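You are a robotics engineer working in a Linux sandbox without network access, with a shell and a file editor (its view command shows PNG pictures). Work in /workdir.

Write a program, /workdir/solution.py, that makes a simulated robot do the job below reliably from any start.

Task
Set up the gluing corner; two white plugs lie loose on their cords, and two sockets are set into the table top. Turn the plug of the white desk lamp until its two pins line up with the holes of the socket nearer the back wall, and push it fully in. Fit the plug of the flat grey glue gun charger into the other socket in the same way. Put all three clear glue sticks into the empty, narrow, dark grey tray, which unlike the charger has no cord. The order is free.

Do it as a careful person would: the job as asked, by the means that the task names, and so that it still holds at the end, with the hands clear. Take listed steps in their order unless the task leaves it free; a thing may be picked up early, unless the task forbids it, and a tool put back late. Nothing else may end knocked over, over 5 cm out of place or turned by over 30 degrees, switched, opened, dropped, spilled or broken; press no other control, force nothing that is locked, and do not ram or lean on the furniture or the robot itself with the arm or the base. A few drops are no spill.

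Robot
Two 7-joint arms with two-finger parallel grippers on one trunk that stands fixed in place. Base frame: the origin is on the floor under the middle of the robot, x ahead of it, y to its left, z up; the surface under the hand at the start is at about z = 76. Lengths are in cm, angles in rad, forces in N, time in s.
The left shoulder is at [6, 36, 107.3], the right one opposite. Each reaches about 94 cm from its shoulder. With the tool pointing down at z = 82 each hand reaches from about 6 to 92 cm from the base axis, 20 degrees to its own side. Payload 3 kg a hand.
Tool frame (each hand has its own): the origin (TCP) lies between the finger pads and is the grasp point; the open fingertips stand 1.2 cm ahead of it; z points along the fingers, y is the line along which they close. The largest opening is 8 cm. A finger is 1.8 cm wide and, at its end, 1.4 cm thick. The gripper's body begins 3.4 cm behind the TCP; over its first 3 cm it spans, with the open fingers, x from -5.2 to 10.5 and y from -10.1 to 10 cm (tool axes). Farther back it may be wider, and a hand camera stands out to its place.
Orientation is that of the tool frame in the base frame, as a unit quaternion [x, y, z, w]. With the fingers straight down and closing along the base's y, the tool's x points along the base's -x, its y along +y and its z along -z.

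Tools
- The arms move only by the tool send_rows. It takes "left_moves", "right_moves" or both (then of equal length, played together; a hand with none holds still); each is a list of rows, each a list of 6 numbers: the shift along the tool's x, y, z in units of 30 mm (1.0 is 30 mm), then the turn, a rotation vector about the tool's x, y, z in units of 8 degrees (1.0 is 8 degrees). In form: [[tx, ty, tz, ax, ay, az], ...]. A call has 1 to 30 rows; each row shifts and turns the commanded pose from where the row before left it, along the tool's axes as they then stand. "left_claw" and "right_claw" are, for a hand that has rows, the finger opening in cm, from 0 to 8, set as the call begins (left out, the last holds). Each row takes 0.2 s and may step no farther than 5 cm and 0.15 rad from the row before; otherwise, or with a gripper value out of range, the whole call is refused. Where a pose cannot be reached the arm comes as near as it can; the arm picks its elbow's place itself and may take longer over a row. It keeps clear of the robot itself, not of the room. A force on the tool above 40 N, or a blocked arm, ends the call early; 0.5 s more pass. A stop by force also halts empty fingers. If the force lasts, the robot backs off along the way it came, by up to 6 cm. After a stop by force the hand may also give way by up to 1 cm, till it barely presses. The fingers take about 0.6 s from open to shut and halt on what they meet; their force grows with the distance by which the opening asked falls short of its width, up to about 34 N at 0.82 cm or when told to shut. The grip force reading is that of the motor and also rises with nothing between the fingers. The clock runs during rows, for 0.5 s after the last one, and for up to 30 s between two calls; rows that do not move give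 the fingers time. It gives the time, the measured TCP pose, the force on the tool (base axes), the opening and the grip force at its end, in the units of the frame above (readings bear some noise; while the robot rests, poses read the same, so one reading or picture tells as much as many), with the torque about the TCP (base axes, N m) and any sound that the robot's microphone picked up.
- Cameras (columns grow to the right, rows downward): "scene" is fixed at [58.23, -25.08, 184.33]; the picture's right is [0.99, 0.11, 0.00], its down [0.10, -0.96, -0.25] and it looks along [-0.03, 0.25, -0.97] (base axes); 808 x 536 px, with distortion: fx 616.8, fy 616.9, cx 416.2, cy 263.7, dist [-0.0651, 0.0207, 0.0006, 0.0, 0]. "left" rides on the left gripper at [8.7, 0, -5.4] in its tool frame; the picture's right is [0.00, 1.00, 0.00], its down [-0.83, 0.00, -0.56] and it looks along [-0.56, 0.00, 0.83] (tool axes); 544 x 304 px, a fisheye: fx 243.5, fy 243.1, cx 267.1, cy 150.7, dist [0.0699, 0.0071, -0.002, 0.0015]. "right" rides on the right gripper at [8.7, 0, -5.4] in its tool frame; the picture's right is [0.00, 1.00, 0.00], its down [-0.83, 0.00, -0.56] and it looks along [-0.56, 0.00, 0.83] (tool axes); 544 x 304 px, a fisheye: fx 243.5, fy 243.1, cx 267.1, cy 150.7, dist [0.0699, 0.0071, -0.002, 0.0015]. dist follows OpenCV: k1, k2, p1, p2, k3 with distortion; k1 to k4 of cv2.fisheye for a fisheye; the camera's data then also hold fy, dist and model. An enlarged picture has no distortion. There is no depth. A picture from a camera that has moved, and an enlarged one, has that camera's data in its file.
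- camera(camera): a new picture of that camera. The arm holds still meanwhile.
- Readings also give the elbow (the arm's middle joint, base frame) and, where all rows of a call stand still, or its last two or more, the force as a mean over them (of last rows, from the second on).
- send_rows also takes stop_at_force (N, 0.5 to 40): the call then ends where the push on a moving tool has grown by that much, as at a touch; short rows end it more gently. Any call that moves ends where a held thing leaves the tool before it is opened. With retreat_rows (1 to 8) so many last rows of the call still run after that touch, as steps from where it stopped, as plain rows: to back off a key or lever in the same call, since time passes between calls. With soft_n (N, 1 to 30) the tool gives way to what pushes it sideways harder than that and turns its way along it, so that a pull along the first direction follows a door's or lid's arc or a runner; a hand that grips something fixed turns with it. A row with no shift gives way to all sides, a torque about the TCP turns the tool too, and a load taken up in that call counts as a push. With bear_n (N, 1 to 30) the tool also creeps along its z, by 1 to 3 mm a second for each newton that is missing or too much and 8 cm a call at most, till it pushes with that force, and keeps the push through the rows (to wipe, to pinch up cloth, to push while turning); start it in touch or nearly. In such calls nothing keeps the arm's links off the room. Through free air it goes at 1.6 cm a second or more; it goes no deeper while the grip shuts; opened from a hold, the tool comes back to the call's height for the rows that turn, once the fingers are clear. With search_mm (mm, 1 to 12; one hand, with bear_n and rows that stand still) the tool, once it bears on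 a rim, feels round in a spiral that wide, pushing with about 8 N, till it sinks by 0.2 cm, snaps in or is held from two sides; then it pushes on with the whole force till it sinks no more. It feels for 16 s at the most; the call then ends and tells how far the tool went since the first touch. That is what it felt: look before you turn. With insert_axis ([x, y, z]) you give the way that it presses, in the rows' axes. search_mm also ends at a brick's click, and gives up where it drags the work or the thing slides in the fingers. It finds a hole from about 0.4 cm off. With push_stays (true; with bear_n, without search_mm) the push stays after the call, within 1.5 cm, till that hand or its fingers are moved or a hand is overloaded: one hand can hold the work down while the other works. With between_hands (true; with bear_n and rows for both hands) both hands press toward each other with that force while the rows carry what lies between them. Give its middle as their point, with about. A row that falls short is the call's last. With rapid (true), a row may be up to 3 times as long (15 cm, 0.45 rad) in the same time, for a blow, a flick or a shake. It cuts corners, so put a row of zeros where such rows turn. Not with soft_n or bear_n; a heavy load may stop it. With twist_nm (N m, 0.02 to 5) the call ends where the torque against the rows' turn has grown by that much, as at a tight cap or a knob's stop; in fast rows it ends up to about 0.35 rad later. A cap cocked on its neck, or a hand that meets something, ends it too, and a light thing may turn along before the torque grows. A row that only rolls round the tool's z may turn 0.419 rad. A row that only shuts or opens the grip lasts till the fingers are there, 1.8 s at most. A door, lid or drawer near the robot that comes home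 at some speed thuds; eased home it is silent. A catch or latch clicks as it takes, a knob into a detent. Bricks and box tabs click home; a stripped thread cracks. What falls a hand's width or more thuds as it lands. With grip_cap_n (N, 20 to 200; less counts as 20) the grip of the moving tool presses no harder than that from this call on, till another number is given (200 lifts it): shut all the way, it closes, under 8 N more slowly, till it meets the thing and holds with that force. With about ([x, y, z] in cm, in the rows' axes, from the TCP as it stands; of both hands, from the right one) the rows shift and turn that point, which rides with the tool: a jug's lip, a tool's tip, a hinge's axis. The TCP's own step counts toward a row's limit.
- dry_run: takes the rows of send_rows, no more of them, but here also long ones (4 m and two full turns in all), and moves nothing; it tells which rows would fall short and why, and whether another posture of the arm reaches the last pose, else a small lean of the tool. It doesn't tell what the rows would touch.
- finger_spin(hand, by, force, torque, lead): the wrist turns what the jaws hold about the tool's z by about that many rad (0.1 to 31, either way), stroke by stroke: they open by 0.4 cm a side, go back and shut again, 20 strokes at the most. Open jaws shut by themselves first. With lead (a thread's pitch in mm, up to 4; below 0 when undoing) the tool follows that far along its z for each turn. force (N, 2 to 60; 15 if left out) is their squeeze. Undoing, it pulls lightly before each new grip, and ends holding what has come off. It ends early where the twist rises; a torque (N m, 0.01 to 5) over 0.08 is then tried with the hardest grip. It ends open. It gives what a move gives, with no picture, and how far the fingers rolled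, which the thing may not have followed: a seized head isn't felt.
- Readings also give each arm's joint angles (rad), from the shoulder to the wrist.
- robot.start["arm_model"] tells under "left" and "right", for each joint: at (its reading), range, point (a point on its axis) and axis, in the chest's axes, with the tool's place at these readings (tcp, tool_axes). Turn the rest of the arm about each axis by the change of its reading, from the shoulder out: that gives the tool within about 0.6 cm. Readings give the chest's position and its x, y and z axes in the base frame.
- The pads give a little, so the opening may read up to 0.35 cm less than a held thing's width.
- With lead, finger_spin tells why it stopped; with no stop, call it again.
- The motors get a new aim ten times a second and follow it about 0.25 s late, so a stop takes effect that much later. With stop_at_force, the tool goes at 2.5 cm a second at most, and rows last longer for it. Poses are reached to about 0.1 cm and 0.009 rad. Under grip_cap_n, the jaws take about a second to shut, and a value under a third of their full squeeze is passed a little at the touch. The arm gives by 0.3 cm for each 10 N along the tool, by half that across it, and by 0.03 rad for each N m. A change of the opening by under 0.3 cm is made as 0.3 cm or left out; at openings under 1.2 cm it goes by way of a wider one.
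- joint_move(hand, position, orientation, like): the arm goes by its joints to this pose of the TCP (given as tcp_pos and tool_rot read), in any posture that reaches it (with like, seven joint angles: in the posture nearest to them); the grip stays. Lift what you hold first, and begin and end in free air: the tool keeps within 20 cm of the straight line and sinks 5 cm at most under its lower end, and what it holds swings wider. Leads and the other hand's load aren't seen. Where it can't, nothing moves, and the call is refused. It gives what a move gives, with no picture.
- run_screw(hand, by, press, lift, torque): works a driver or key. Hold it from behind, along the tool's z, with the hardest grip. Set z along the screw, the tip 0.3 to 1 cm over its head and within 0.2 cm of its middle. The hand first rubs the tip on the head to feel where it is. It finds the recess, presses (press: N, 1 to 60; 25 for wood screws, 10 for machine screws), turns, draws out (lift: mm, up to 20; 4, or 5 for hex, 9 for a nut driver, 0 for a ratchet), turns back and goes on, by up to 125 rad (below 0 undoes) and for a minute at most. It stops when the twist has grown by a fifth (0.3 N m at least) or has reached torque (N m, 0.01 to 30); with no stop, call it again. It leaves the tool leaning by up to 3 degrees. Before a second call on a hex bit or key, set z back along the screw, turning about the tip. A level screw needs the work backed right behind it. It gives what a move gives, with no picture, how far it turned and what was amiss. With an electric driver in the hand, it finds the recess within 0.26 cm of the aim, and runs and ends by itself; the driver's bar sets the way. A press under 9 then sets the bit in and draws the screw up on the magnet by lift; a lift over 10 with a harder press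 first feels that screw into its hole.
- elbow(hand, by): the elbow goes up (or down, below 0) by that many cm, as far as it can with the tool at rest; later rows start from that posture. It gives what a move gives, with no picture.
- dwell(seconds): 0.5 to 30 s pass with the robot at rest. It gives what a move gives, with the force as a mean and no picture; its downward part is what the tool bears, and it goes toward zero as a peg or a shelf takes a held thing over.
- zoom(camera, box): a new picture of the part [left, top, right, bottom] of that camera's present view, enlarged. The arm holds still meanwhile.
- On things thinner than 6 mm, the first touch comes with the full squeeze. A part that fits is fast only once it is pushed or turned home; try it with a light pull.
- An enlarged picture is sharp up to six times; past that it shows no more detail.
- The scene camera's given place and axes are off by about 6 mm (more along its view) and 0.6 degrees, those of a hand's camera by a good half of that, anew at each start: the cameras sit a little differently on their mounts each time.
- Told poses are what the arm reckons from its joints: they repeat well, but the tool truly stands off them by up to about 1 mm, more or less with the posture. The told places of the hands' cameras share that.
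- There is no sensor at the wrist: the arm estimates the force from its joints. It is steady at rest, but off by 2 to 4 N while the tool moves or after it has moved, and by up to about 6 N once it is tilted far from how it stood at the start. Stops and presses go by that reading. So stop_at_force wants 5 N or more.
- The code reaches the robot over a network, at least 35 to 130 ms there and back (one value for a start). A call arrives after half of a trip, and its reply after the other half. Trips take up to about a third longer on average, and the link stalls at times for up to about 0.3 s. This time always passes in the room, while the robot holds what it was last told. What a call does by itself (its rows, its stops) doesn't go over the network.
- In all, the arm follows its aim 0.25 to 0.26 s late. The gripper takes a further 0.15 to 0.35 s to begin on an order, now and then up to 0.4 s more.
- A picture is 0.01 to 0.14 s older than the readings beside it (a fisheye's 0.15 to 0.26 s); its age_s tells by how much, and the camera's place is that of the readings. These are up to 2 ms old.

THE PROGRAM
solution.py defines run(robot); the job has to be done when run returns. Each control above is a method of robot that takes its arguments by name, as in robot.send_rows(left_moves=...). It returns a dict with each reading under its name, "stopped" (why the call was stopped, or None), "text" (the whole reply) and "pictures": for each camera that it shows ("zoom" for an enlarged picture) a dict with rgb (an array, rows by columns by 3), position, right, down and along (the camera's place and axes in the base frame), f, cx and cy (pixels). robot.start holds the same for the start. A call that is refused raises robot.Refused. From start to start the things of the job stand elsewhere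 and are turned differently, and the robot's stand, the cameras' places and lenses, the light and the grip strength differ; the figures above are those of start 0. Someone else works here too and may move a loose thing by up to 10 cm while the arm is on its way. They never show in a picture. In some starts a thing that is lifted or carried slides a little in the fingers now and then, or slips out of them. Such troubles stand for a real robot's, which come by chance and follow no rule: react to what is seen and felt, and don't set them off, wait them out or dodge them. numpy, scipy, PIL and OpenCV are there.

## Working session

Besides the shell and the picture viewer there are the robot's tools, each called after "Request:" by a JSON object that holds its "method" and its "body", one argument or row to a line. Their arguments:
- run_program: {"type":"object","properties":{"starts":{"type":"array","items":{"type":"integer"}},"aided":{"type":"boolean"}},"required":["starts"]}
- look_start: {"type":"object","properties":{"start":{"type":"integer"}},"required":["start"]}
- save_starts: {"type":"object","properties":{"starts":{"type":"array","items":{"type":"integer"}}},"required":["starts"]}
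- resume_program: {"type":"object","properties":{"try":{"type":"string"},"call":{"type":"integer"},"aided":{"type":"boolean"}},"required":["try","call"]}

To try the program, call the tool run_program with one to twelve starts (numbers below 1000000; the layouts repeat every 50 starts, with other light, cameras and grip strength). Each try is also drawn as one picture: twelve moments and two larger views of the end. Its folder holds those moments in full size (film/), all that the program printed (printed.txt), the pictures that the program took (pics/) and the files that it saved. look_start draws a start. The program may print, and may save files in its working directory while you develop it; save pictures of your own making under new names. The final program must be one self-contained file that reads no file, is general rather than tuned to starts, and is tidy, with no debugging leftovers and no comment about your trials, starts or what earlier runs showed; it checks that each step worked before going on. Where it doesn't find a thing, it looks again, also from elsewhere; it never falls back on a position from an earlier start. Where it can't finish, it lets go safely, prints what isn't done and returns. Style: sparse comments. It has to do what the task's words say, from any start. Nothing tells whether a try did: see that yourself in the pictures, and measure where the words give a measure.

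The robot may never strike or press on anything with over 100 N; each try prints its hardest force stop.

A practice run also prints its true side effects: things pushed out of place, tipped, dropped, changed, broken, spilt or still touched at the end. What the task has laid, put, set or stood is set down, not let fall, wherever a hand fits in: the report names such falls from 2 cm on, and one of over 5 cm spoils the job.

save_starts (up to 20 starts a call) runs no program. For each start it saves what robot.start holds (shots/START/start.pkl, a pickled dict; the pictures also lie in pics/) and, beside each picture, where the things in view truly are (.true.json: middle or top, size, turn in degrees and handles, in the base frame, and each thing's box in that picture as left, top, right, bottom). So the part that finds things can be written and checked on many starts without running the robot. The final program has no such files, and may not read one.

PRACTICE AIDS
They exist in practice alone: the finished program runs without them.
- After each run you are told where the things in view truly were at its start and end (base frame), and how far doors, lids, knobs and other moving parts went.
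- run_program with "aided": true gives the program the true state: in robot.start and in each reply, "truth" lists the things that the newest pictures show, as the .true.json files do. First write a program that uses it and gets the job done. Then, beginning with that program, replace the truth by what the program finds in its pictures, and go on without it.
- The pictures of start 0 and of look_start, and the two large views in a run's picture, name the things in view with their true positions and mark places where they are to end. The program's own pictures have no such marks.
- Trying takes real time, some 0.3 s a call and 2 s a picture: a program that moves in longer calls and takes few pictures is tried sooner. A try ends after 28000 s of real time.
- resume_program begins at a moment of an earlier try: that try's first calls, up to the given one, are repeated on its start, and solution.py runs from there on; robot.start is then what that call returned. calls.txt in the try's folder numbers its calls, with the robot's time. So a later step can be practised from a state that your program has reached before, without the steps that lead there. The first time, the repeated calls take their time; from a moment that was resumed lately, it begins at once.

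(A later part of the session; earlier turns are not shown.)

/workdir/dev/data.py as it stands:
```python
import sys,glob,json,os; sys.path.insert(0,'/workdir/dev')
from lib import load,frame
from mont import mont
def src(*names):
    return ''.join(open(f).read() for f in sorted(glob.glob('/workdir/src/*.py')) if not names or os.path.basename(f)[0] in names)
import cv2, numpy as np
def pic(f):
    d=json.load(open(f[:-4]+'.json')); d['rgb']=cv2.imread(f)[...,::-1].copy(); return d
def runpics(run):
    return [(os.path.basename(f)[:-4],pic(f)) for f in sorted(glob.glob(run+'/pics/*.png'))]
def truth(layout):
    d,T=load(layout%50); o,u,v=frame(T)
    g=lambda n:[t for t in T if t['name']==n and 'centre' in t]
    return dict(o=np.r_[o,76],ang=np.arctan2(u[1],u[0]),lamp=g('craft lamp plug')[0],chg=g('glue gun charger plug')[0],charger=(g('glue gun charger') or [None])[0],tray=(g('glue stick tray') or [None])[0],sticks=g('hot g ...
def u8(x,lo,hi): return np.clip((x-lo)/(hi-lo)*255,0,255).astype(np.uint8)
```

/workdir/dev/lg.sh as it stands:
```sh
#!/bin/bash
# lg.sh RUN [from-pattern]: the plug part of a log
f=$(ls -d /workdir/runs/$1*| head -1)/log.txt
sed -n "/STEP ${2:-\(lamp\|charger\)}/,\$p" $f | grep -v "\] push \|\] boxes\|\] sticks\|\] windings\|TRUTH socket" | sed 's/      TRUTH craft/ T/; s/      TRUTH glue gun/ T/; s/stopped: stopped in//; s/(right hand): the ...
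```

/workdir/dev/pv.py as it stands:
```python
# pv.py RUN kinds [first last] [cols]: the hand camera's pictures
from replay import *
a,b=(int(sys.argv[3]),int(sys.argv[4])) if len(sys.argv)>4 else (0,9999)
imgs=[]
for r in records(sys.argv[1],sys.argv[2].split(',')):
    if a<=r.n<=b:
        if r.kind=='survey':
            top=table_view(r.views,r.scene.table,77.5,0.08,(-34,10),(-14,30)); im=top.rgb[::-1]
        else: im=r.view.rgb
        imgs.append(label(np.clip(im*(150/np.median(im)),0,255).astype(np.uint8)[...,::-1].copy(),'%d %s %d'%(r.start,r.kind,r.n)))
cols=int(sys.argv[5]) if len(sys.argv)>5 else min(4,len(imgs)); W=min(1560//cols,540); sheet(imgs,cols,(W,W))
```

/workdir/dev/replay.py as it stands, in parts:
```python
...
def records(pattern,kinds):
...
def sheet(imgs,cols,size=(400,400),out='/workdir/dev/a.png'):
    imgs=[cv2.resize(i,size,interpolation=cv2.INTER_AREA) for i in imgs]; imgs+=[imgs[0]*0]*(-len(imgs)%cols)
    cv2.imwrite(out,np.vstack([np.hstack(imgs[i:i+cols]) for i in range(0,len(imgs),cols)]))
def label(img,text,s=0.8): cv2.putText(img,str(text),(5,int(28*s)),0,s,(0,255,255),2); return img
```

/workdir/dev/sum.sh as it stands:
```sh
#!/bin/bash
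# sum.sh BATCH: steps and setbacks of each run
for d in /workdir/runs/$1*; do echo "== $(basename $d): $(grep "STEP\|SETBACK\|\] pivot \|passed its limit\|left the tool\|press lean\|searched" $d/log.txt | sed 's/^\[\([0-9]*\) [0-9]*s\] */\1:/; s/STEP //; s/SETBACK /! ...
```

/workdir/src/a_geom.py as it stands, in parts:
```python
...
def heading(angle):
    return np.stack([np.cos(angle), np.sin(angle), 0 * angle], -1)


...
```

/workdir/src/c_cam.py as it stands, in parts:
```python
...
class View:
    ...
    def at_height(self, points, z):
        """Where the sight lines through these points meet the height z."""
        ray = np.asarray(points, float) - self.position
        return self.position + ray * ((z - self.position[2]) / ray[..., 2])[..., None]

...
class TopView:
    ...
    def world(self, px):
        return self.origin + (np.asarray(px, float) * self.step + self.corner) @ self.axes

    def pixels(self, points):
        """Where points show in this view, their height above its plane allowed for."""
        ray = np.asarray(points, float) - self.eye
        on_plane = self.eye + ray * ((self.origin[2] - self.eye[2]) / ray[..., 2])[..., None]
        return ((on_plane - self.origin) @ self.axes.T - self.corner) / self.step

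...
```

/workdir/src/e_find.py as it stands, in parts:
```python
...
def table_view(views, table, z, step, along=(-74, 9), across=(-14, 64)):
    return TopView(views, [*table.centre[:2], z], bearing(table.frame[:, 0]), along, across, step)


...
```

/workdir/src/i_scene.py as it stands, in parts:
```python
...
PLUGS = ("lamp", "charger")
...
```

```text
truly, at the start (base frame, cm): glue gun charger plug middle [50.3, -7.0, 78.1], turned -146.0 degrees; socket middle [73.8, -31.9, 75.8], turned -129.0 degrees; craft lamp plug middle [96.1, -38.9, 78.1], turned 124.0 degrees; socket middle [88.9, -44.1, 75.8], turned -129.0 degrees; hot glue stick middle [69.6, 40.6, 76.3], turned -97.0 degrees; glue stick tray top [65.6, 5.6, 76.2], turned -51.0 degrees; hot glue stick middle [41.8, 6.8, 76.3], turned -132.0 degrees; hot glue stick middle [62.0, 23.2, 76.3], turned -5.0 degrees; glue gun charger middle [54.0, -21.0, 77.0], turned 107.0 degrees; glue gun charger cord middle [48.9, -7.4, 76.9]; glue stick tray middle [65.6, 5.6, 76.9], turned -51.0 degrees; silicone glue mat middle [87.8, 11.5, 76.1], turned -127.0 degrees; glue gun switch middle [87.4, 43.9, 89.1], slid to 0.0 (shut 0.0, open 0.7); glue gun trigger middle [86.2, 42.4, 83.6], slid to -0.0 (shut 0.0, open 0.8); polishing cloth middle [49.2, -58.6, 88.3], its own corners [[47.5, -40.3, 88.3], [31.5, -59.5, 88.3], [50.7, -75.9, 88.3], [66.7, -56.7, 88.4]], 100% lying open; cordless glue gun middle [85.0, 41.0, 82.4], turned -129.0 degrees
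truly, at the end (base frame, cm): glue gun charger plug middle [73.8, -31.9, 77.2], turned -129.0 degrees; socket middle [73.8, -31.9, 75.8], turned -129.0 degrees; craft lamp plug middle [97.5, -40.1, 78.1], turned 93.0 degrees; socket middle [88.9, -44.1, 75.8], turned -129.0 degrees; hot glue stick middle [64.4, 4.5, 76.6], turned -51.0 degrees; glue stick tray top [65.4, 5.4, 76.2], turned -51.0 degrees; hot glue stick middle [63.5, 4.1, 76.5], turned -51.0 degrees; hot glue stick middle [65.6, 5.6, 76.6], turned -51.0 degrees; polishing cloth middle [49.2, -58.6, 88.3], its own corners [[47.5, -40.3, 88.3], [31.5, -59.5, 88.3], [50.7, -75.9, 88.3], [66.7, -56.7, 88.4]], 100% lying open; spray bottle trigger middle [66.0, -68.5, 110.5], turned to -0.0 degrees (shut 0.0, open 20.0); spray bottle middle [63.7, -71.4, 101.5], turned -129.0 degrees; spray paint button middle [73.3, -61.1, 104.4], slid to -0.0 (shut 0.0, open 0.2); silver spray paint middle [73.3, -61.1, 95.8], turned -129.0 degrees; acrylic ice crystal middle [52.2, -85.9, 104.5], turned -165.0 degrees; thread spool middle [52.3, -85.9, 98.6], turned 31.0 degrees; top craft chest drawer middle [38.9, -74.5, 74.9], slid to 0.0 (shut 0.0, open 34.3)
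truly, parts that move: glue gun switch slides from 0 (shut) to 7 (open) mm: 0 at the start, 0 to 0 on the way, 0 at the end; glue gun trigger slides from 0 (shut) to 8 (open) mm: -0 at the start, -0 to -0 on the way, -0 at the end; spray paint button slides from 0 (shut) to 2 (open) mm: -0 at the start, -0 to -0 on the way, -0 at the end; spray bottle trigger turns from 0 (shut) to 20 (open) degrees: -0 at the start, -0 to -0 on the way, -0 at the end; top craft chest drawer slides from 0 (shut) to 343 (open) mm: 0 at the start, 0 to 0 on the way, 0 at the end; lamp key slides from 0 (shut) to 2 (open) mm: -0 at the start, -0 to -0 on the way, -0 at the end; third left findings cabinet drawer slides from 0 (shut) to 125 (open) mm: 0 at the start, 0 to 0 on the way, 0 at the end; lamp arm turns from -60 (shut) to 60 (open) degrees: -58.5 at the start, -58.5 to -58.5 on the way, -58.5 at the end
Setback (lamp): the thing slipped or was held back
Setback (lamp): no grasp was found
Setback (lamp): no grasp was found
Setback (lamp): no grasp was found
Setback (lamp): no grasp was found
Setback (lamp): no grasp was found
Not done: the lamp's plug is not in its socket

start 327: the program ran to its end; ended at 276 s after 173 calls; force stops 0; side effects: none; picture: runs/023_start327/film.png
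truly, at the start (base frame, cm): glue gun charger plug middle [80.9, -38.3, 78.1], turned 48.0 degrees; socket middle [74.3, -31.4, 75.8], turned -96.0 degrees; craft lamp plug middle [79.6, -21.7, 78.1], turned 106.0 degrees; socket middle [93.7, -33.5, 75.8], turned -96.0 degrees; hot glue stick middle [33.2, 10.9, 76.3], turned -4.0 degrees; glue stick tray top [41.9, -9.0, 76.2], turned -20.0 degrees; hot glue stick middle [51.6, -26.4, 76.3], turned -134.0 degrees; hot glue stick middle [29.7, -9.5, 76.3], turned -59.0 degrees; silicone glue mat middle [62.7, 12.7, 76.1], turned -94.0 degrees; glue gun switch middle [44.9, 39.9, 89.1], slid to 0.0 (shut 0.0, open 0.7); lamp arm middle [90.2, 13.8, 117.2], turned to -60.0 degrees (shut -60.0, open 60.0); glue stick tray middle [41.9, -9.0, 76.9], turned -20.0 degrees; cordless glue gun middle [44.5, 36.1, 82.4], turned -96.0 degrees; glue gun charger middle [72.9, -52.7, 89.4], turned 52.0 degrees; polishing cloth middle [68.1, -66.8, 88.3], its own corners [[57.1, -52.3, 88.3], [53.6, -76.9, 88.3], [78.5, -80.8, 88.3], [81.6, -56.0, 88.4]], 100% lying open
truly, at the end (base frame, cm): glue gun charger plug middle [74.3, -31.4, 77.2], turned 84.0 degrees; socket middle [74.3, -31.4, 75.8], turned -96.0 degrees; craft lamp plug middle [93.7, -33.5, 77.2], turned -96.0 degrees; socket middle [93.7, -33.5, 75.8], turned -96.0 degrees; hot glue stick middle [42.2, -8.3, 76.6], turned -20.0 degrees; glue stick tray top [41.9, -9.0, 76.2], turned -20.0 degrees; hot glue stick middle [41.6, -9.2, 76.6], turned 160.0 degrees; hot glue stick middle [41.0, -10.8, 76.6], turned -20.0 degrees; glue gun switch middle [44.9, 39.9, 89.1], slid to 0.0 (shut 0.0, open 0.7); cordless glue gun middle [44.5, 36.1, 82.4], turned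 -96.0 degrees; jewelled butterfly candle holder middle [67.7, 47.1, 77.8], turned 148.0 degrees; large rhinestone sheet middle [67.4, 56.9, 76.0], turned -79.0 degrees; tweezers middle [64.5, 65.2, 76.5], turned 1.0 degrees; tweezers leg middle [63.9, 65.7, 76.4], turned to -0.0 degrees (shut 0.0, open 4.0); polishing cloth middle [68.1, -66.8, 88.3], its own corners [[57.1, -52.3, 88.3], [53.6, -76.9, 88.3], [78.5, -80.8, 88.3], [81.6, -56.0, 88.4]], 100% lying open; wax gem picker middle [66.2, 68.6, 76.3], turned -10.0 degrees
truly, parts that move: glue gun switch slides from 0 (shut) to 7 (open) mm: 0 at the start, 0 to 0 on the way, 0 at the end; lamp arm turns from -60 (shut) to 60 (open) degrees: -60 at the start, -60 to -60 on the way, -60 at the end; spray paint button slides from 0 (shut) to 2 (open) mm: -0 at the start, -0 to -0 on the way, -0 at the end; lamp key slides from 0 (shut) to 2 (open) mm: -0 at the start, -0 to -0 on the way, -0 at the end; tweezers leg turns from 0 (shut) to 4 (open) degrees: -0 at the start, -0 to -0 on the way, -0 at the end; glue gun trigger slides from 0 (shut) to 8 (open) mm: -0 at the start, -0 to -0 on the way, -0 at the end
Setback (sticks): the glue stick is not where it was

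start 332: the program ran to its end; ended at 269 s after 148 calls; force stops 0; side effects: none; picture: runs/023_start332/film.png
truly, at the start (base frame, cm): glue gun charger plug middle [84.4, -9.8, 78.1], turned 56.0 degrees; socket middle [73.9, -15.4, 75.8], turned -92.0 degrees; craft lamp plug middle [97.4, -6.0, 78.1], turned -68.0 degrees; socket middle [93.4, -16.0, 75.8], turned -92.0 degrees; hot glue stick middle [40.2, 8.0, 76.3], turned 5.0 degrees; glue stick tray top [29.7, 20.7, 76.2], turned -110.0 degrees; hot glue stick middle [46.2, -6.8, 76.3], turned -5.0 degrees; hot glue stick middle [38.9, 24.9, 76.3], turned -92.0 degrees; lamp arm middle [86.0, 30.9, 117.2], turned to -60.0 degrees (shut -60.0, open 60.0); silicone glue mat middle [58.8, 27.6, 76.1], turned -89.0 degrees; spray paint button middle [91.3, -38.9, 104.4], slid to -0.0 (shut 0.0, open 0.2); silver spray paint middle [91.3, -38.9, 95.8], turned -92.0 degrees; plain butterfly candle holder middle [88.2, 29.2, 81.4], turned -100.0 degrees; glue gun charger middle [72.9, -1.7, 77.0], turned -36.0 degrees; polishing cloth middle [70.6, -51.5, 88.3], its own corners [[58.2, -38.1, 88.3], [57.1, -63.0, 88.3], [82.3, -64.4, 88.3], [83.4, -39.5, 88.4]], 100% lying open; glue gun charger cord middle [84.4, -10.6, 77.2]
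truly, at the end (base frame, cm): glue gun charger plug middle [74.0, -15.5, 77.2], turned -91.0 degrees; socket middle [73.9, -15.4, 75.8], turned -92.0 degrees; craft lamp plug middle [97.4, -6.0, 78.1], turned -68.0 degrees; socket middle [93.4, -16.0, 75.8], turned -92.0 degrees; hot glue stick middle [28.2, 20.9, 76.5], turned 69.0 degrees; glue stick tray top [30.5, 20.3, 76.2], turned -111.0 degrees; hot glue stick middle [30.5, 20.3, 76.5], turned 68.0 degrees; hot glue stick middle [29.0, 20.9, 76.6], turned -111.0 degrees; glue gun trigger middle [38.7, 51.2, 83.6], slid to -0.0 (shut 0.0, open 0.8); cordless glue gun middle [38.7, 49.3, 82.4], turned -92.0 degrees; polishing cloth middle [70.6, -51.5, 88.3], its own corners [[58.2, -38.1, 88.3], [57.1, -63.0, 88.3], [82.3, -64.4, 88.3], [83.4, -39.5, 88.4]], 100% lying open; jewelled butterfly candle holder middle [61.0, 62.2, 77.8], turned 152.0 degrees; three-stone rhinestone strip middle [53.7, 67.4, 76.1], turned -145.0 degrees; four-stone rhinestone strip middle [56.9, 68.1, 76.1], turned 104.0 degrees; four-stone rhinestone strip middle [56.3, 70.1, 76.1], turned 104.0 degrees; silicone glue mat middle [58.8, 27.6, 76.1], turned -89.0 degrees
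truly, parts that move: lamp arm turns from -60 (shut) to 60 (open) degrees: -60 at the start, -60 to -60 on the way, -60 at the end; spray paint button slides from 0 (shut) to 2 (open) mm: -0 at the start, -0 to -0 on the way, -0 at the end; lamp key slides from 0 (shut) to 2 (open) mm: -0 at the start, -0 to -0 on the way, -0 at the end; glue gun trigger slides from 0 (shut) to 8 (open) mm: -0 at the start, -0 to -0 on the way, -0 at the end
Setback (lamp): no grasp was found
Setback (lamp): no grasp was found
Setback (lamp): no grasp was found
Setback (lamp): no grasp was found
Setback (lamp): no grasp was found
Setback (lamp): no grasp was found
Not done: the lamp's plug is not in its socket

start 348: the program ran to its end; ended at 314 s after 188 calls; force stops 0; side effects: none; picture: runs/023_start348/film.png
truly, at the start (base frame, cm): glue gun charger plug middle [79.8, -26.4, 77.9], turned 43.0 degrees; socket middle [72.1, -28.6, 75.8], turned -94.0 degrees; craft lamp plug middle [78.2, -35.8, 78.1], turned 81.0 degrees; socket middle [91.5, -30.0, 75.8], turned -94.0 degrees; hot glue stick middle [46.2, 19.8, 76.3], turned -102.0 degrees; glue stick tray top [37.8, -8.0, 76.2], turned 144.0 degrees; hot glue stick middle [51.1, -10.4, 76.3], turned -142.0 degrees; hot glue stick middle [26.0, 2.2, 76.3], turned -24.0 degrees; silicone glue mat middle [58.7, 14.9, 76.1], turned -92.0 degrees; plain butterfly candle holder middle [88.1, 15.4, 81.4], turned -102.0 degrees; craft lamp middle [68.6, -51.9, 108.2], turned 53.0 degrees; glue stick tray middle [37.8, -8.0, 76.9], turned 144.0 degrees; short candle glass middle [84.5, 35.2, 79.2], turned -94.0 degrees; glue gun charger middle [78.7, -11.2, 77.0], turned -82.0 degrees; mirror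 candle plate middle [95.4, 30.9, 76.1], turned -94.0 degrees; polishing cloth middle [67.3, -64.6, 88.3], its own corners [[55.5, -50.6, 88.3], [53.3, -75.5, 88.3], [78.4, -77.9, 88.3], [80.5, -53.1, 88.4]], 100% lying open
truly, at the end (base frame, cm): glue gun charger plug middle [72.1, -28.6, 77.2], turned 86.0 degrees; socket middle [72.1, -28.6, 75.8], turned -94.0 degrees; craft lamp plug middle [91.5, -30.0, 77.2], turned 86.0 degrees; socket middle [91.5, -30.0, 75.8], turned -94.0 degrees; hot glue stick middle [37.2, -9.0, 76.6], turned -38.0 degrees; glue stick tray top [37.8, -8.1, 76.2], turned 144.0 degrees; hot glue stick middle [36.3, -9.8, 76.6], turned 144.0 degrees; hot glue stick middle [37.7, -7.8, 76.6], turned -38.0 degrees; cordless glue gun middle [39.5, 37.5, 82.4], turned -94.0 degrees; three-stone rhinestone strip middle [55.3, 54.9, 76.1], turned -148.0 degrees; jewelled butterfly candle holder middle [62.3, 49.5, 77.8], turned 150.0 degrees; four-stone rhinestone strip middle [58.0, 57.6, 76.1], turned 102.0 degrees; three-stone rhinestone strip middle [57.6, 59.4, 76.1], turned 108.0 degrees; four-stone rhinestone strip middle [58.6, 57.8, 76.1], turned 103.0 degrees; polishing cloth middle [67.3, -64.6, 88.3], its own corners [[55.5, -50.6, 88.3], [53.3, -75.5, 88.3], [78.4, -77.9, 88.3], [80.6, -53.2, 88.1]], 100% lying open; four-stone rhinestone strip middle [59.1, 58.0, 76.1], turned 101.0 degrees
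truly, parts that move: spray paint button slides from 0 (shut) to 2 (open) mm: -0 at the start, -0 to -0 on the way, -0 at the end; lamp key slides from 0 (shut) to 2 (open) mm: -0 at the start, -0 to -0 on the way, -0 at the end; lamp arm turns from -60 (shut) to 60 (open) degrees: -58.2 at the start, -58.2 to -58.2 on the way, -58.2 at the end; glue gun switch slides from 0 (shut) to 7 (open) mm: 0 at the start, 0 to 0 on the way, 0 at the end

start 320: the program ran to its end; ended at 839 s after 529 calls; force stops 5, the hardest at 58 N; side effects: none; picture: runs/023_start320/film.png
truly, at the start (base frame, cm): glue gun charger plug middle [74.7, -17.0, 78.1], turned 29.0 degrees; socket middle [75.2, -24.3, 75.8], turned -89.0 degrees; craft lamp plug middle [86.9, -20.7, 78.1], turned -155.0 degrees; socket middle [94.7, -23.9, 75.8], turned -89.0 degrees; hot glue stick middle [35.9, 9.2, 76.3], turned -68.0 degrees; glue stick tray top [43.8, -4.8, 76.2], turned -14.0 degrees; hot glue stick middle [40.5, -28.1, 76.3], turned 17.0 degrees; hot glue stick middle [43.8, 8.1, 76.3], turned 93.0 degrees; lamp arm middle [85.0, 22.6, 117.2], turned to -60.0 degrees (shut -60.0, open 60.0); silicone glue mat middle [58.0, 17.9, 76.1], turned -86.0 degrees; glue gun switch middle [36.7, 42.4, 89.1], slid to 0.0 (shut 0.0, open 0.7); polishing cloth middle [73.7, -60.5, 88.3], its own corners [[60.6, -47.7, 88.3], [60.8, -72.7, 88.3], [86.0, -72.8, 88.3], [85.8, -47.9, 88.4]], 100% lying open; glue gun trigger middle [36.8, 40.5, 83.6], slid to -0.0 (shut 0.0, open 0.8); spray paint button middle [93.7, -46.9, 104.4], slid to -0.0 (shut 0.0, open 0.2); cordless glue gun middle [36.8, 38.6, 82.4], turned -89.0 degrees; glue gun charger cord middle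 [82.0, -20.3, 77.7]
truly, at the end (base frame, cm): glue gun charger plug middle [75.2, -24.3, 77.4], turned 91.0 degrees; socket middle [75.2, -24.3, 75.8], turned -89.0 degrees; craft lamp plug middle [76.8, -29.1, 78.3], turned -123.0 degrees; socket middle [94.7, -23.9, 75.8], turned -89.0 degrees; hot glue stick middle [43.3, -5.8, 76.6], turned -13.0 degrees; glue stick tray top [43.8, -4.8, 76.2], turned -13.0 degrees; hot glue stick middle [43.4, -5.1, 76.6], turned -13.0 degrees; hot glue stick middle [43.9, -3.9, 76.6], turned 164.0 degrees; glue gun switch middle [36.7, 42.4, 89.1], slid to 0.0 (shut 0.0, open 0.7); glue gun trigger middle [36.8, 40.5, 83.6], slid to -0.0 (shut 0.0, open 0.8); cordless glue gun middle [36.8, 38.6, 82.4], turned -89.0 degrees; three-stone rhinestone strip middle [50.9, 57.4, 76.1], turned -143.0 degrees; jewelled butterfly candle holder middle [58.4, 52.6, 77.8], turned 155.0 degrees; four-stone rhinestone strip middle [54.0, 58.3, 76.1], turned 107.0 degrees; four-stone rhinestone strip middle [54.6, 58.6, 76.1], turned 105.0 degrees; four-stone rhinestone strip middle [53.4, 60.3, 76.1], turned 107.0 degrees
truly, parts that move: lamp arm turns from -60 (shut) to 60 (open) degrees: -60 at the start, -60 to -59.5 on the way, -59.5 at the end; glue gun switch slides from 0 (shut) to 7 (open) mm: 0 at the start, 0 to 0 on the way, 0 at the end; glue gun trigger slides from 0 (shut) to 8 (open) mm: -0 at the start, -0 to -0 on the way, -0 at the end; spray paint button slides from 0 (shut) to 2 (open) mm: -0 at the start, -0 to -0 on the way, -0 at the end; lamp key slides from 0 (shut) to 2 (open) mm: -0 at the start, -0 to -0 on the way, -0 at the end
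Setback (charger): the plug does not go fully in
Setback (charger): the plug is not where it was
Setback (lamp): the plug is not squarely in the fingers
Setback (lamp): something lies on the socket
Setback (lamp): no grasp was found
Setback (charger): something lies on the socket
Setback (charger): no grasp was found
Setback (charger): no grasp was found
Setback (lamp): the plug does not go fully in
Setback (lamp): the plug is not where it was
Setback (lamp): something lies on the socket
Setback (charger): the plug does not go fully in
Not done: the lamp's plug is not in its socket
Not done: the charger's plug is not in its socket
```

```bash
cd /workdir
dev/sum.sh 023 | cut -c1-420; cd dev; cat > fs.py <<'E'
# fs.py cols RUN:index ... : survey top views near the sockets, with reach arcs
from replay import *
imgs=[]
for a in sys.argv[2:]:
    run,ks=a.split(':'); R=list(records('*'+run,['survey']))
    for k in ks.split(','):
        r=R[int(k)]; S=r.scene; top=table_view(r.views,S.table,78,0.07,(-28,10),(-10,28))
        im=np.clip((top.rgb/np.median(top.rgb)-0.25)*190,0,255).astype(np.uint8)[...,::-1].copy()
        for rad in (85,90): cv2.polylines(im,[np.rint(top.pixels(np.array([6,-36,78])+rad*heading(np.linspace(-1,1,99)))).astype(np.int32)],False,(0,160,0),1)
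        P=lambda p:tuple(int(v) for v in top.pixels(p))
        for n,c in zip(PLUGS,((0,0,255),(255,0,0))):
            if n in S.plugs:
                cv2.line(im,P(S.plugs[n].centre),P(S.plugs[n].world([0,-2,0])),c,2)
                for q in S.cords[n][::3]: cv2.circle(im,P(r.views[0].at_height(q,78)),2,c,-1)
        imgs.append(label(im[::-1].copy(),'%d/%d'%(r.start,r.n)))
cols=int(sys.argv[1]); W=min(1560//cols,540); sheet(imgs,cols,(W,W))
E
python3 fs.py 4 023_start301:1 023_start302:1,-1 023_start332:1 023_start309:1,-1 023_start306:1,-1 023_start305:1,2,3 023_start320:1
```

```text
== 023_start301: 16:sticks 62:lamp 62:!no grasp was found 69:charger 105:lamp 105:!no grasp was found 113:lamp 113:!no grasp was found 128:lamp 128:!no grasp was found 136:lamp 136:!no grasp was found 144:lamp 144:!no grasp was found 
Not done: the lamp's plug is not in its socket
== 023_start302: 20:sticks 70:lamp 70:!no grasp was found 80:charger 117:lamp 137:lamp 137:!no grasp was found 147:lamp 147:!no grasp was found 163:lamp 165:!no grasp was found 176:lamp 176:!no grasp was found 186:lamp 188:!no grasp was found 
Not done: the lamp's plug is not in its socket
== 023_start303: 17:sticks 73:lamp 109:charger 
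== 023_start304: 21:sticks 70:lamp 100:press 129:charger 
== 023_start305: 18:sticks 67:charger 101:lamp 122:lamp 130:pivot 151:press 168:!the plug does not go fully in 178:lamp 203:press 219:!the plug does not go fully in 230:lamp 253:press 269:!the plug does not go fully in 283:lamp 306:press 321:!the plug does not go fully in 331:lamp 357:press 373:!the plug does not go fully in 383:lamp 403:lamp 411:pivot 435:press 455:!the plug does not go fully in 
Not done: the lamp's plug is not in its socket
== 023_start306: 17:sticks 65:charger 74:SLIP 74:!the thing slipped or was held back 84:charger 118:lamp 118:!there is no clear way for the arm 125:lamp 125:!there is no clear way for the arm 133:lamp 133:!there is no clear way for the arm 146:lamp 148:!the plug is not where it was 157:lamp 165:!the thing cannot be carried there in this grasp 177:lamp 179:!the plug is not where it was 193:searched (-62 8) True 
Not done: the lamp's plug is not in its socket
== 023_start307: 17:sticks 63:charger 83:charger 120:lamp 130:pivot 152:press 
== 023_start309: 18:sticks 70:lamp 79:!the thing slipped or was held back 95:charger 138:lamp 138:!no grasp was found 147:lamp 147:!no grasp was found 162:lamp 162:!no grasp was found 171:lamp 171:!no grasp was found 180:lamp 180:!no grasp was found 
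Not done: the lamp's plug is not in its socket
== 023_start320: 20:sticks 70:charger 95:press 106:58N 109:!the plug does not go fully in 121:lamp 149:press 174:charger 176:!the plug is not where it was 189:lamp 194:!the plug is not squarely in the fingers 211:lamp 229:!something lies on the socket 247:charger 272:lamp 272:!no grasp was found 289:charger 303:48N 305:46N 307:!something lies on the socket 330:charger 330:!no grasp was found 342:charger 342:!no grasp
Not done: the lamp's plug is not in its socket
Not done: the charger's plug is not in its socket
== 023_start327: 20:sticks 70:lamp 78:pivot 118:sticks 120:!the glue stick is not where it was 133:charger 
== 023_start332: 17:sticks 63:lamp 63:!no grasp was found 71:charger 106:lamp 106:!no grasp was found 113:lamp 113:!no grasp was found 126:lamp 126:!no grasp was found 133:lamp 133:!no grasp was found 140:lamp 140:!no grasp was found 
Not done: the lamp's plug is not in its socket
== 023_start348: 19:sticks 69:lamp 96:lamp 123:press 147:charger 
```

View /workdir/dev/a.png

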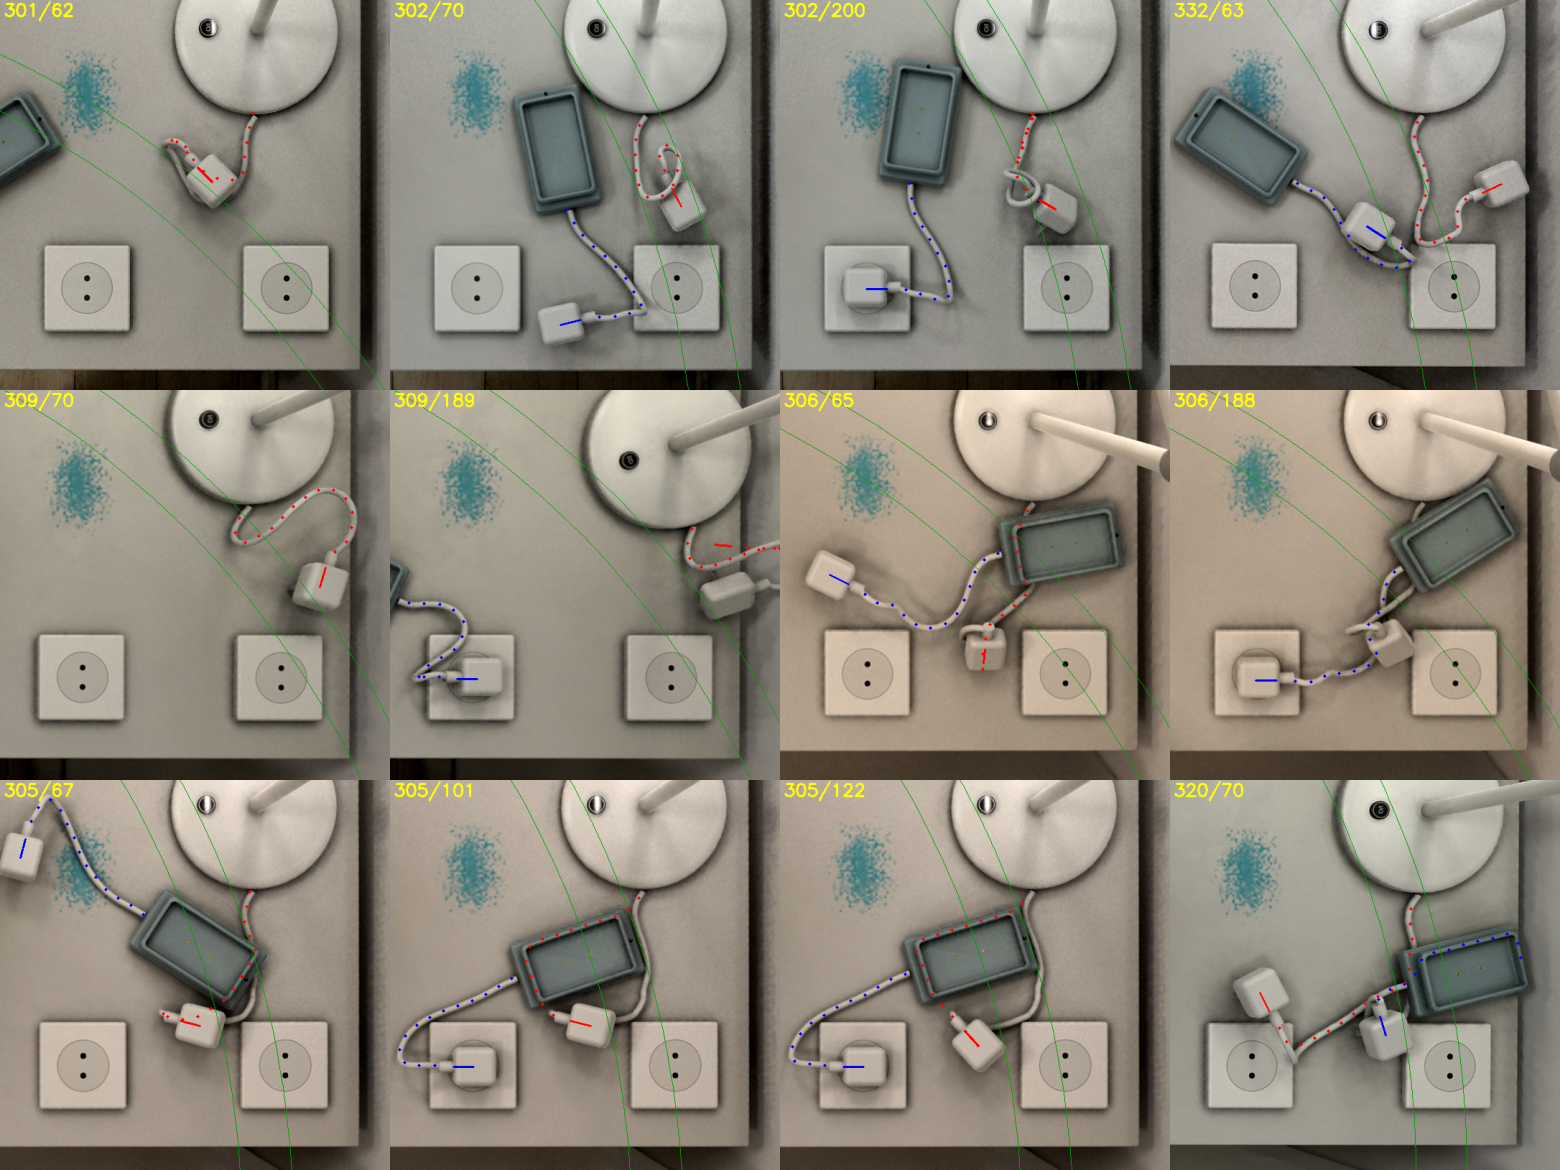

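```bash
cd /workdir && dev/lg.sh 023_start305 lamp 200| grep "STEP\|endings\|plan \|\] end\|pressed\|SETBACK\|limit\|\] plugs" | head -34; dev/lg.sh 023_start309 lamp 200| head -22; grep "\] plugs" runs/023_start320/log.txt | head -3; cd dev; python3 pv.py 023_start305 survey,plug 160 340 4
```

```text
[101 148s] STEP lamp
[101 148s] endings 0.37 ((-166 10.27 10.27 [-4.35 2.05]) (194 34.24 34.24 [-4.35 2.05]) (14 0.37 0.37 [-4.35 2.05]) (-346 52.08 52.08 [-4.35 2.05]))
[101 148s] plan right 13.43 grasp [-0.00 -1.10 0.42] 39.00 skew 0.00 goal [-0.26 -0.00 1.19] turn 14.07
[103 169s] plan right 25.64 grasp [0.00 0.00 0.40] 0.00 skew 0.00 goal [-8.95 1.02 2.11] turn -30.00
[105 175s] plan right 26.08 grasp [0.00 0.00 0.40] 0.00 skew 0.00 goal [-8.98 1.00 2.01] turn -30.00
[120 196s] plugs (((-20.00 0.00) 1.00 -32.30 10.40 21.50 19.00) ((-9.00 2.00) 0.98 -1.50 -6.50 21.00 18.00) ((-3.00 -2.00) 0.63 -18.90 -20.50 25.00 19.50))
[122 196s] STEP lamp
[122 196s] endings 0.74 ((-134 7.43 7.43 [-4.45 1.07]) (226 39.42 39.42 [-4.45 1.07]) (46 0.74 0.74 [-4.45 1.07]) (-314 43.39 43.39 [-4.45 1.07]))
[122 196s] plan right 10.22 grasp [-0.00 -1.10 0.42] 39.00 skew 0.00 goal [-0.26 -0.00 1.19] turn 46.50
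[124 217s] plan right 13.33 grasp [-0.00 -1.10 0.42] 10.00 skew 0.00 goal [-6.39 0.00 1.99] turn 45.94
[149 248s] end 0.52 [-3.38 -2.18 2.53] False
[165 272s] pressed [0.23 -0.06 0.66] False
[168 274s] SETBACK the plug does not go fully in
[177 282s] plugs (((-20.00 0.00) 1.00 -32.30 10.50 21.50 19.00) ((-0.00 0.00) 0.82 -3.90 -15.70 21.50 19.50) ((4.00 -6.00) 0.58 -34.50 -56.20 21.50 18.00))
[178 282s] STEP lamp
[178 282s] endings 14.00 ((-179 20.35 20.35 [-0.14 0.06]) (181 18.32 18.32 [-0.14 0.06]) (1 14.00 14.00 [-0.14 0.06]) (-359 45.17 43.94 [-16.45 9.50]))
[178 282s] plan right 21.12 grasp [-0.00 -1.50 0.32] 51.00 skew 0.00 goal [0.26 0.00 1.19] turn 1.25
[180 304s] plan right 16.91 grasp [-0.00 -1.50 0.32] 45.00 skew 0.00 goal [0.00 0.00 1.20] turn -0.35
[201 331s] end 1.14 [7.03 1.58 3.02] False
[216 353s] pressed [0.17 -0.22 0.56] False
[219 356s] SETBACK the plug does not go fully in
[228 363s] plugs (((-20.00 0.00) 1.00 -32.30 10.50 21.50 19.00) ((-0.00 0.00) 0.84 -4.30 -15.30 21.50 19.00))
[230 363s] STEP lamp
[230 363s] endings 14.00 ((180 18.82 18.82 [-0.15 0.05]) (-180 18.12 18.12 [-0.15 0.05]) (0 14.00 14.00 [-0.15 0.05]) (360 24.49 24.49 [-0.15 0.05]))
[230 363s] plan right 22.92 grasp [-0.00 -1.10 0.42] 39.00 skew 0.00 goal [-0.26 -0.00 1.19] turn -0.49
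[232 383s] plan right 23.59 grasp [-0.00 -1.10 0.42] 45.00 skew 0.00 goal [0.00 0.00 1.20] turn -0.30
[251 410s] end 1.21 [10.17 2.50 0.71] False
[266 433s] pressed [0.19 -0.28 0.54] False
[269 435s] SETBACK the plug does not go fully in
[282 452s] plugs (((-20.00 0.00) 1.00 -32.30 10.50 21.50 19.00) ((-0.00 0.00) 0.83 -3.20 -15.40 20.00 19.50) ((-3.00 -2.00) 0.61 -11.80 -21.00 21.50 19.50))
[283 452s] STEP lamp
[283 452s] endings 14.00 ((179 19.14 19.14 [-0.14 0.06]) (-181 24.47 24.47 [-0.14 0.06]) (-1 14.00 14.00 [-0.14 0.06]) (359 28.81 28.81 [-0.14 0.06]))
[283 452s] plan right 28.98 grasp [-0.00 -1.10 0.42] 39.00 skew 0.00 goal [-0.26 -0.00 1.19] turn -0.53
[285 472s] plan right 31.11 grasp [-0.00 -1.50 0.32] 45.00 skew 0.00 goal [0.00 0.00 1.20] turn -0.36
[70 104s] STEP lamp
[70 104s] endings 5.26 ((-71 5.26 5.26 [1.18 4.31]) (289 36.27 36.27 [1.18 4.31]) (109 5.76 5.76 [1.18 4.31]) (-251 22.20 22.20 [1.18 4.31]))
[70 104s] plan right 15.80 grasp [0.71 0.71 0.40] 52.00 skew 0.00 goal [-3.61 9.28 2.24] turn 0.00
[70 104s] travel right [95.48 -38.49 86.58] 0.95
[72 130s] plug seen [-0.45 -0.20 0.02] 0.49 3.29
[72 130s]  T lamp plug err [-0.16 -0.07 0.11] z 78.10 yaw err -0.10 tilt 3.29 true 0
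[72 130s] plan right 12.26 grasp [0.00 0.60 0.55] 51.00 skew -22.00 goal [0.00 0.00 1.20] turn -72.53
[76 137s] held [0.30 0.01 1.86] was [-0.04 -0.01 0.83] [-1.23 -1.84 -0.07] 0.46
[76 137s]  T lamp plug err [-0.04 0.03 -0.32] z 78.10 yaw err 0.05 tilt 5.05 true 3
[78 139s] held [0.53 0.09 1.60] was [0.30 0.01 1.86] [0.48 3.09 0.64] 0.51
[78 139s]  T lamp plug err [-0.02 -0.04 -0.04] z 80.60 yaw err 0.06 tilt 2.01 true 3
[78 139s] carry cost 0.00 1.44 turn -49.70
[78 139s] seat tilt 0.00 via [nan nan nan]
[79 145s]     row 17 (right hand): the arm was blocked (forearm on something outside); the commanded pose is now 
[79 145s]    text: the right forearm leant on something, up to 19 N
[79 145s] SETBACK the thing slipped or was held back
[80 146s]    text: the right forearm leant on something, up to 4 N
[80 146s] carry cost 1.32 1.97 turn 46.75
[81 150s]    text: the right forearm leant on something, up to 10 N
[93 162s] lamps (((-0.80 22.60 -0.90) -159 0.89) ((-39.40 -35.00 11.10) 168 0.55))
[93 162s] plugs (((-54.00 5.00) 1.04 -196.20 -0.50 21.50 18.00) ((4.00 8.00) 0.78 -13.80 -189.70 15.00 14.00) ((3.00 13.00) 0.67 -10.30 -190.50 20.00 18.50) ((-23.00 2.00) 0.61 -63.50 -21.00 8.00 4.50
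[93 162s]  T lamp plug err [1.79 4.38 0.02] z 78.10 yaw err -43.57 tilt 15.01 true 51
[18 11s] plugs (((-20.00 7.00) 1.01 -12.50 -33.30 23.50 19.50) ((-8.00 3.00) 0.87 -8.70 -6.90 20.00 19.50) ((-3.00 13.00) 0.64 -16.70 -16.90 20.00 18.50))
[68 91s] plugs (((-20.00 7.00) 1.01 -7.50 -33.40 23.50 19.50) ((-8.00 3.00) 0.87 -9.00 -1.80 20.50 19.00) ((-23.00 3.00) 0.69 -16.70 -43.50 24.50 19.50) ((-3.00 14.00) 0.63 -18.40 -18.10 20.50 18.50))
[119 178s] plugs (((-27.00 11.00) 0.98 -4.00 -28.70 18.00 19.50) ((-20.00 0.00) 0.83 -7.30 -29.80 19.50 19.50) ((-23.00 3.00) 0.65 -16.10 -17.10 20.00 19.50) ((-4.00 -2.00) 0.61 -21.10 -21.10 8.00 8.50))
```

View /workdir/dev/a.png

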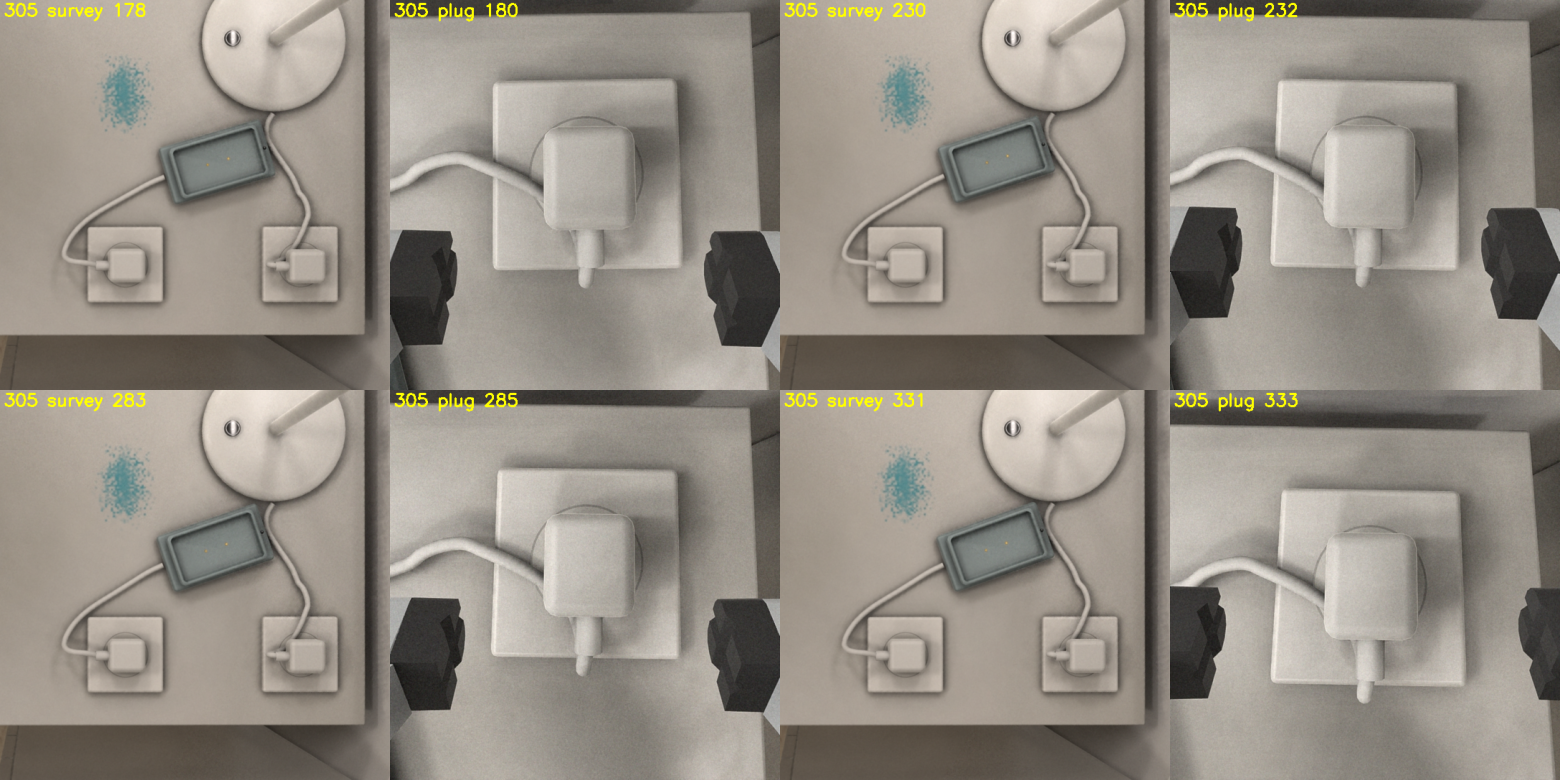

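```bash
cd /workdir && cat dev/exp.py dev/e7.py; sed -n '120,124p;166,186p' runs/023_start305/calls.txt | cut -c1-100; sed -n '/^\[180 /,/^\[201 /p' runs/023_start305/log.txt | grep -v TRUTH | cut -c1-120 | head -12
```

```text
import sys,glob
s=''.join(open(f).read() for f in sorted(glob.glob('/workdir/src/*.py')))+open('/workdir/dev/dbg.py').read()+'''
def tr(J,name,cam="right"):
    J.rig.call("camera",camera=cam)
    t=[t for t in _S["truth"] if t["name"]==name and "centre" in t]
    return t[0] if t else None
def show(J,tag,name,cam="right"):
    t=tr(J,name,cam); a=J.rig.arms[0]
    note(tag,"gap %.2f"%a.gap,"F",a.force,"tool yaw %.0f"%np.degrees(a.point[5]),t and (t["centre"],t["yaw"],t["tilt"])); return t
def setup(robot):
    J=Job(robot); J.find_table(); return J
'''+open(sys.argv[1]).read()
compile(s,'solution.py','exec'); open('/workdir/solution.py','w').write(s)
def run(robot):
    J=setup(robot); arm=J.rig.arms[0]; S=J.scene; u=S.table.frame[:,0]
    note(arm.chain.low,arm.chain.high)
    for lean in (50,40):
        F=tool_frame(bearing(u),np.radians(lean))
        J.travel(arm,Pose(S.table.world([-6,0,8]),F),4.8)
        for d in (-5,-3,-2,-1.5,-1,-0.5,0,0.5):
            c=S.table.world([d,0,4.0]); arm.go(c,F)
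            p=arm.pose
            note(lean,d,"spare want %.2f got %.2f"%(arm.chain.spare_reach(c[None],F[None])[0],arm.chain.spare_reach(p.centre[None],p.frame[None])[0]),"err",S.table.local(p.centre)-S.table.local(c),np.degrees(rotvec(p.frame@F.T)),arm.joints,arm.force)
120 196.1 s zoom
121 210.2 s zoom
122 210.3 s zoom
123 217.2 s send_rows
124 217.3 s zoom
166 272.8 s send_rows
167 274.1 s send_rows
168 274.1 s zoom
169 281.1 s send_rows
170 282.1 s send_rows
171 282.1 s camera
172 282.2 s zoom
173 282.3 s zoom
174 282.3 s zoom
175 282.4 s zoom
176 282.4 s zoom
177 282.5 s zoom
178 296.0 s zoom
179 303.6 s send_rows
180 303.7 s zoom
181 306.6 s send_rows
182 308.4 s send_rows
183 309.6 s send_rows
184 309.6 s zoom
185 311.5 s send_rows
186 311.6 s zoom
[180 304s] plug seen [0.12 -0.23 -1.19] 0.43 0.00
[180 304s] plan right 16.91 grasp [-0.00 -1.50 0.32] 45.00 skew 0.00 goal [0.00 0.00 1.20] turn -0.35
[184 310s] held [0.82 0.02 1.40] was [0.85 0.06 1.35] [-0.31 -0.47 0.22] 0.45
[186 312s] held [0.79 -0.02 1.39] was [0.82 0.02 1.40] [0.00 1.45 0.04] 0.53
[186 312s] carry cost 7.87 0.55 turn 0.29
[186 312s] seat tilt 0.00 via [nan nan nan]
[188 314s] socket seen [-0.27 -0.10 0.00] -0.34 0.80
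[189 314s] held [0.83 -0.05 1.42] was [0.79 -0.02 1.39] [0.33 -2.82 0.15] 0.51
[191 317s] held [0.75 -0.03 1.39] was [0.83 -0.05 1.42] [0.46 -0.24 0.69] 0.51
[195 322s]    stopped: stopped in row 6 (right hand): the force on the tool changed by as much as was asked; the command
[195 322s] touch 0.14 [1.13 -0.80 1.90]
[196 325s]    stopped: stopped in row 2 (right hand): it sank and bears again, or is held from two sides; the commanded 
```

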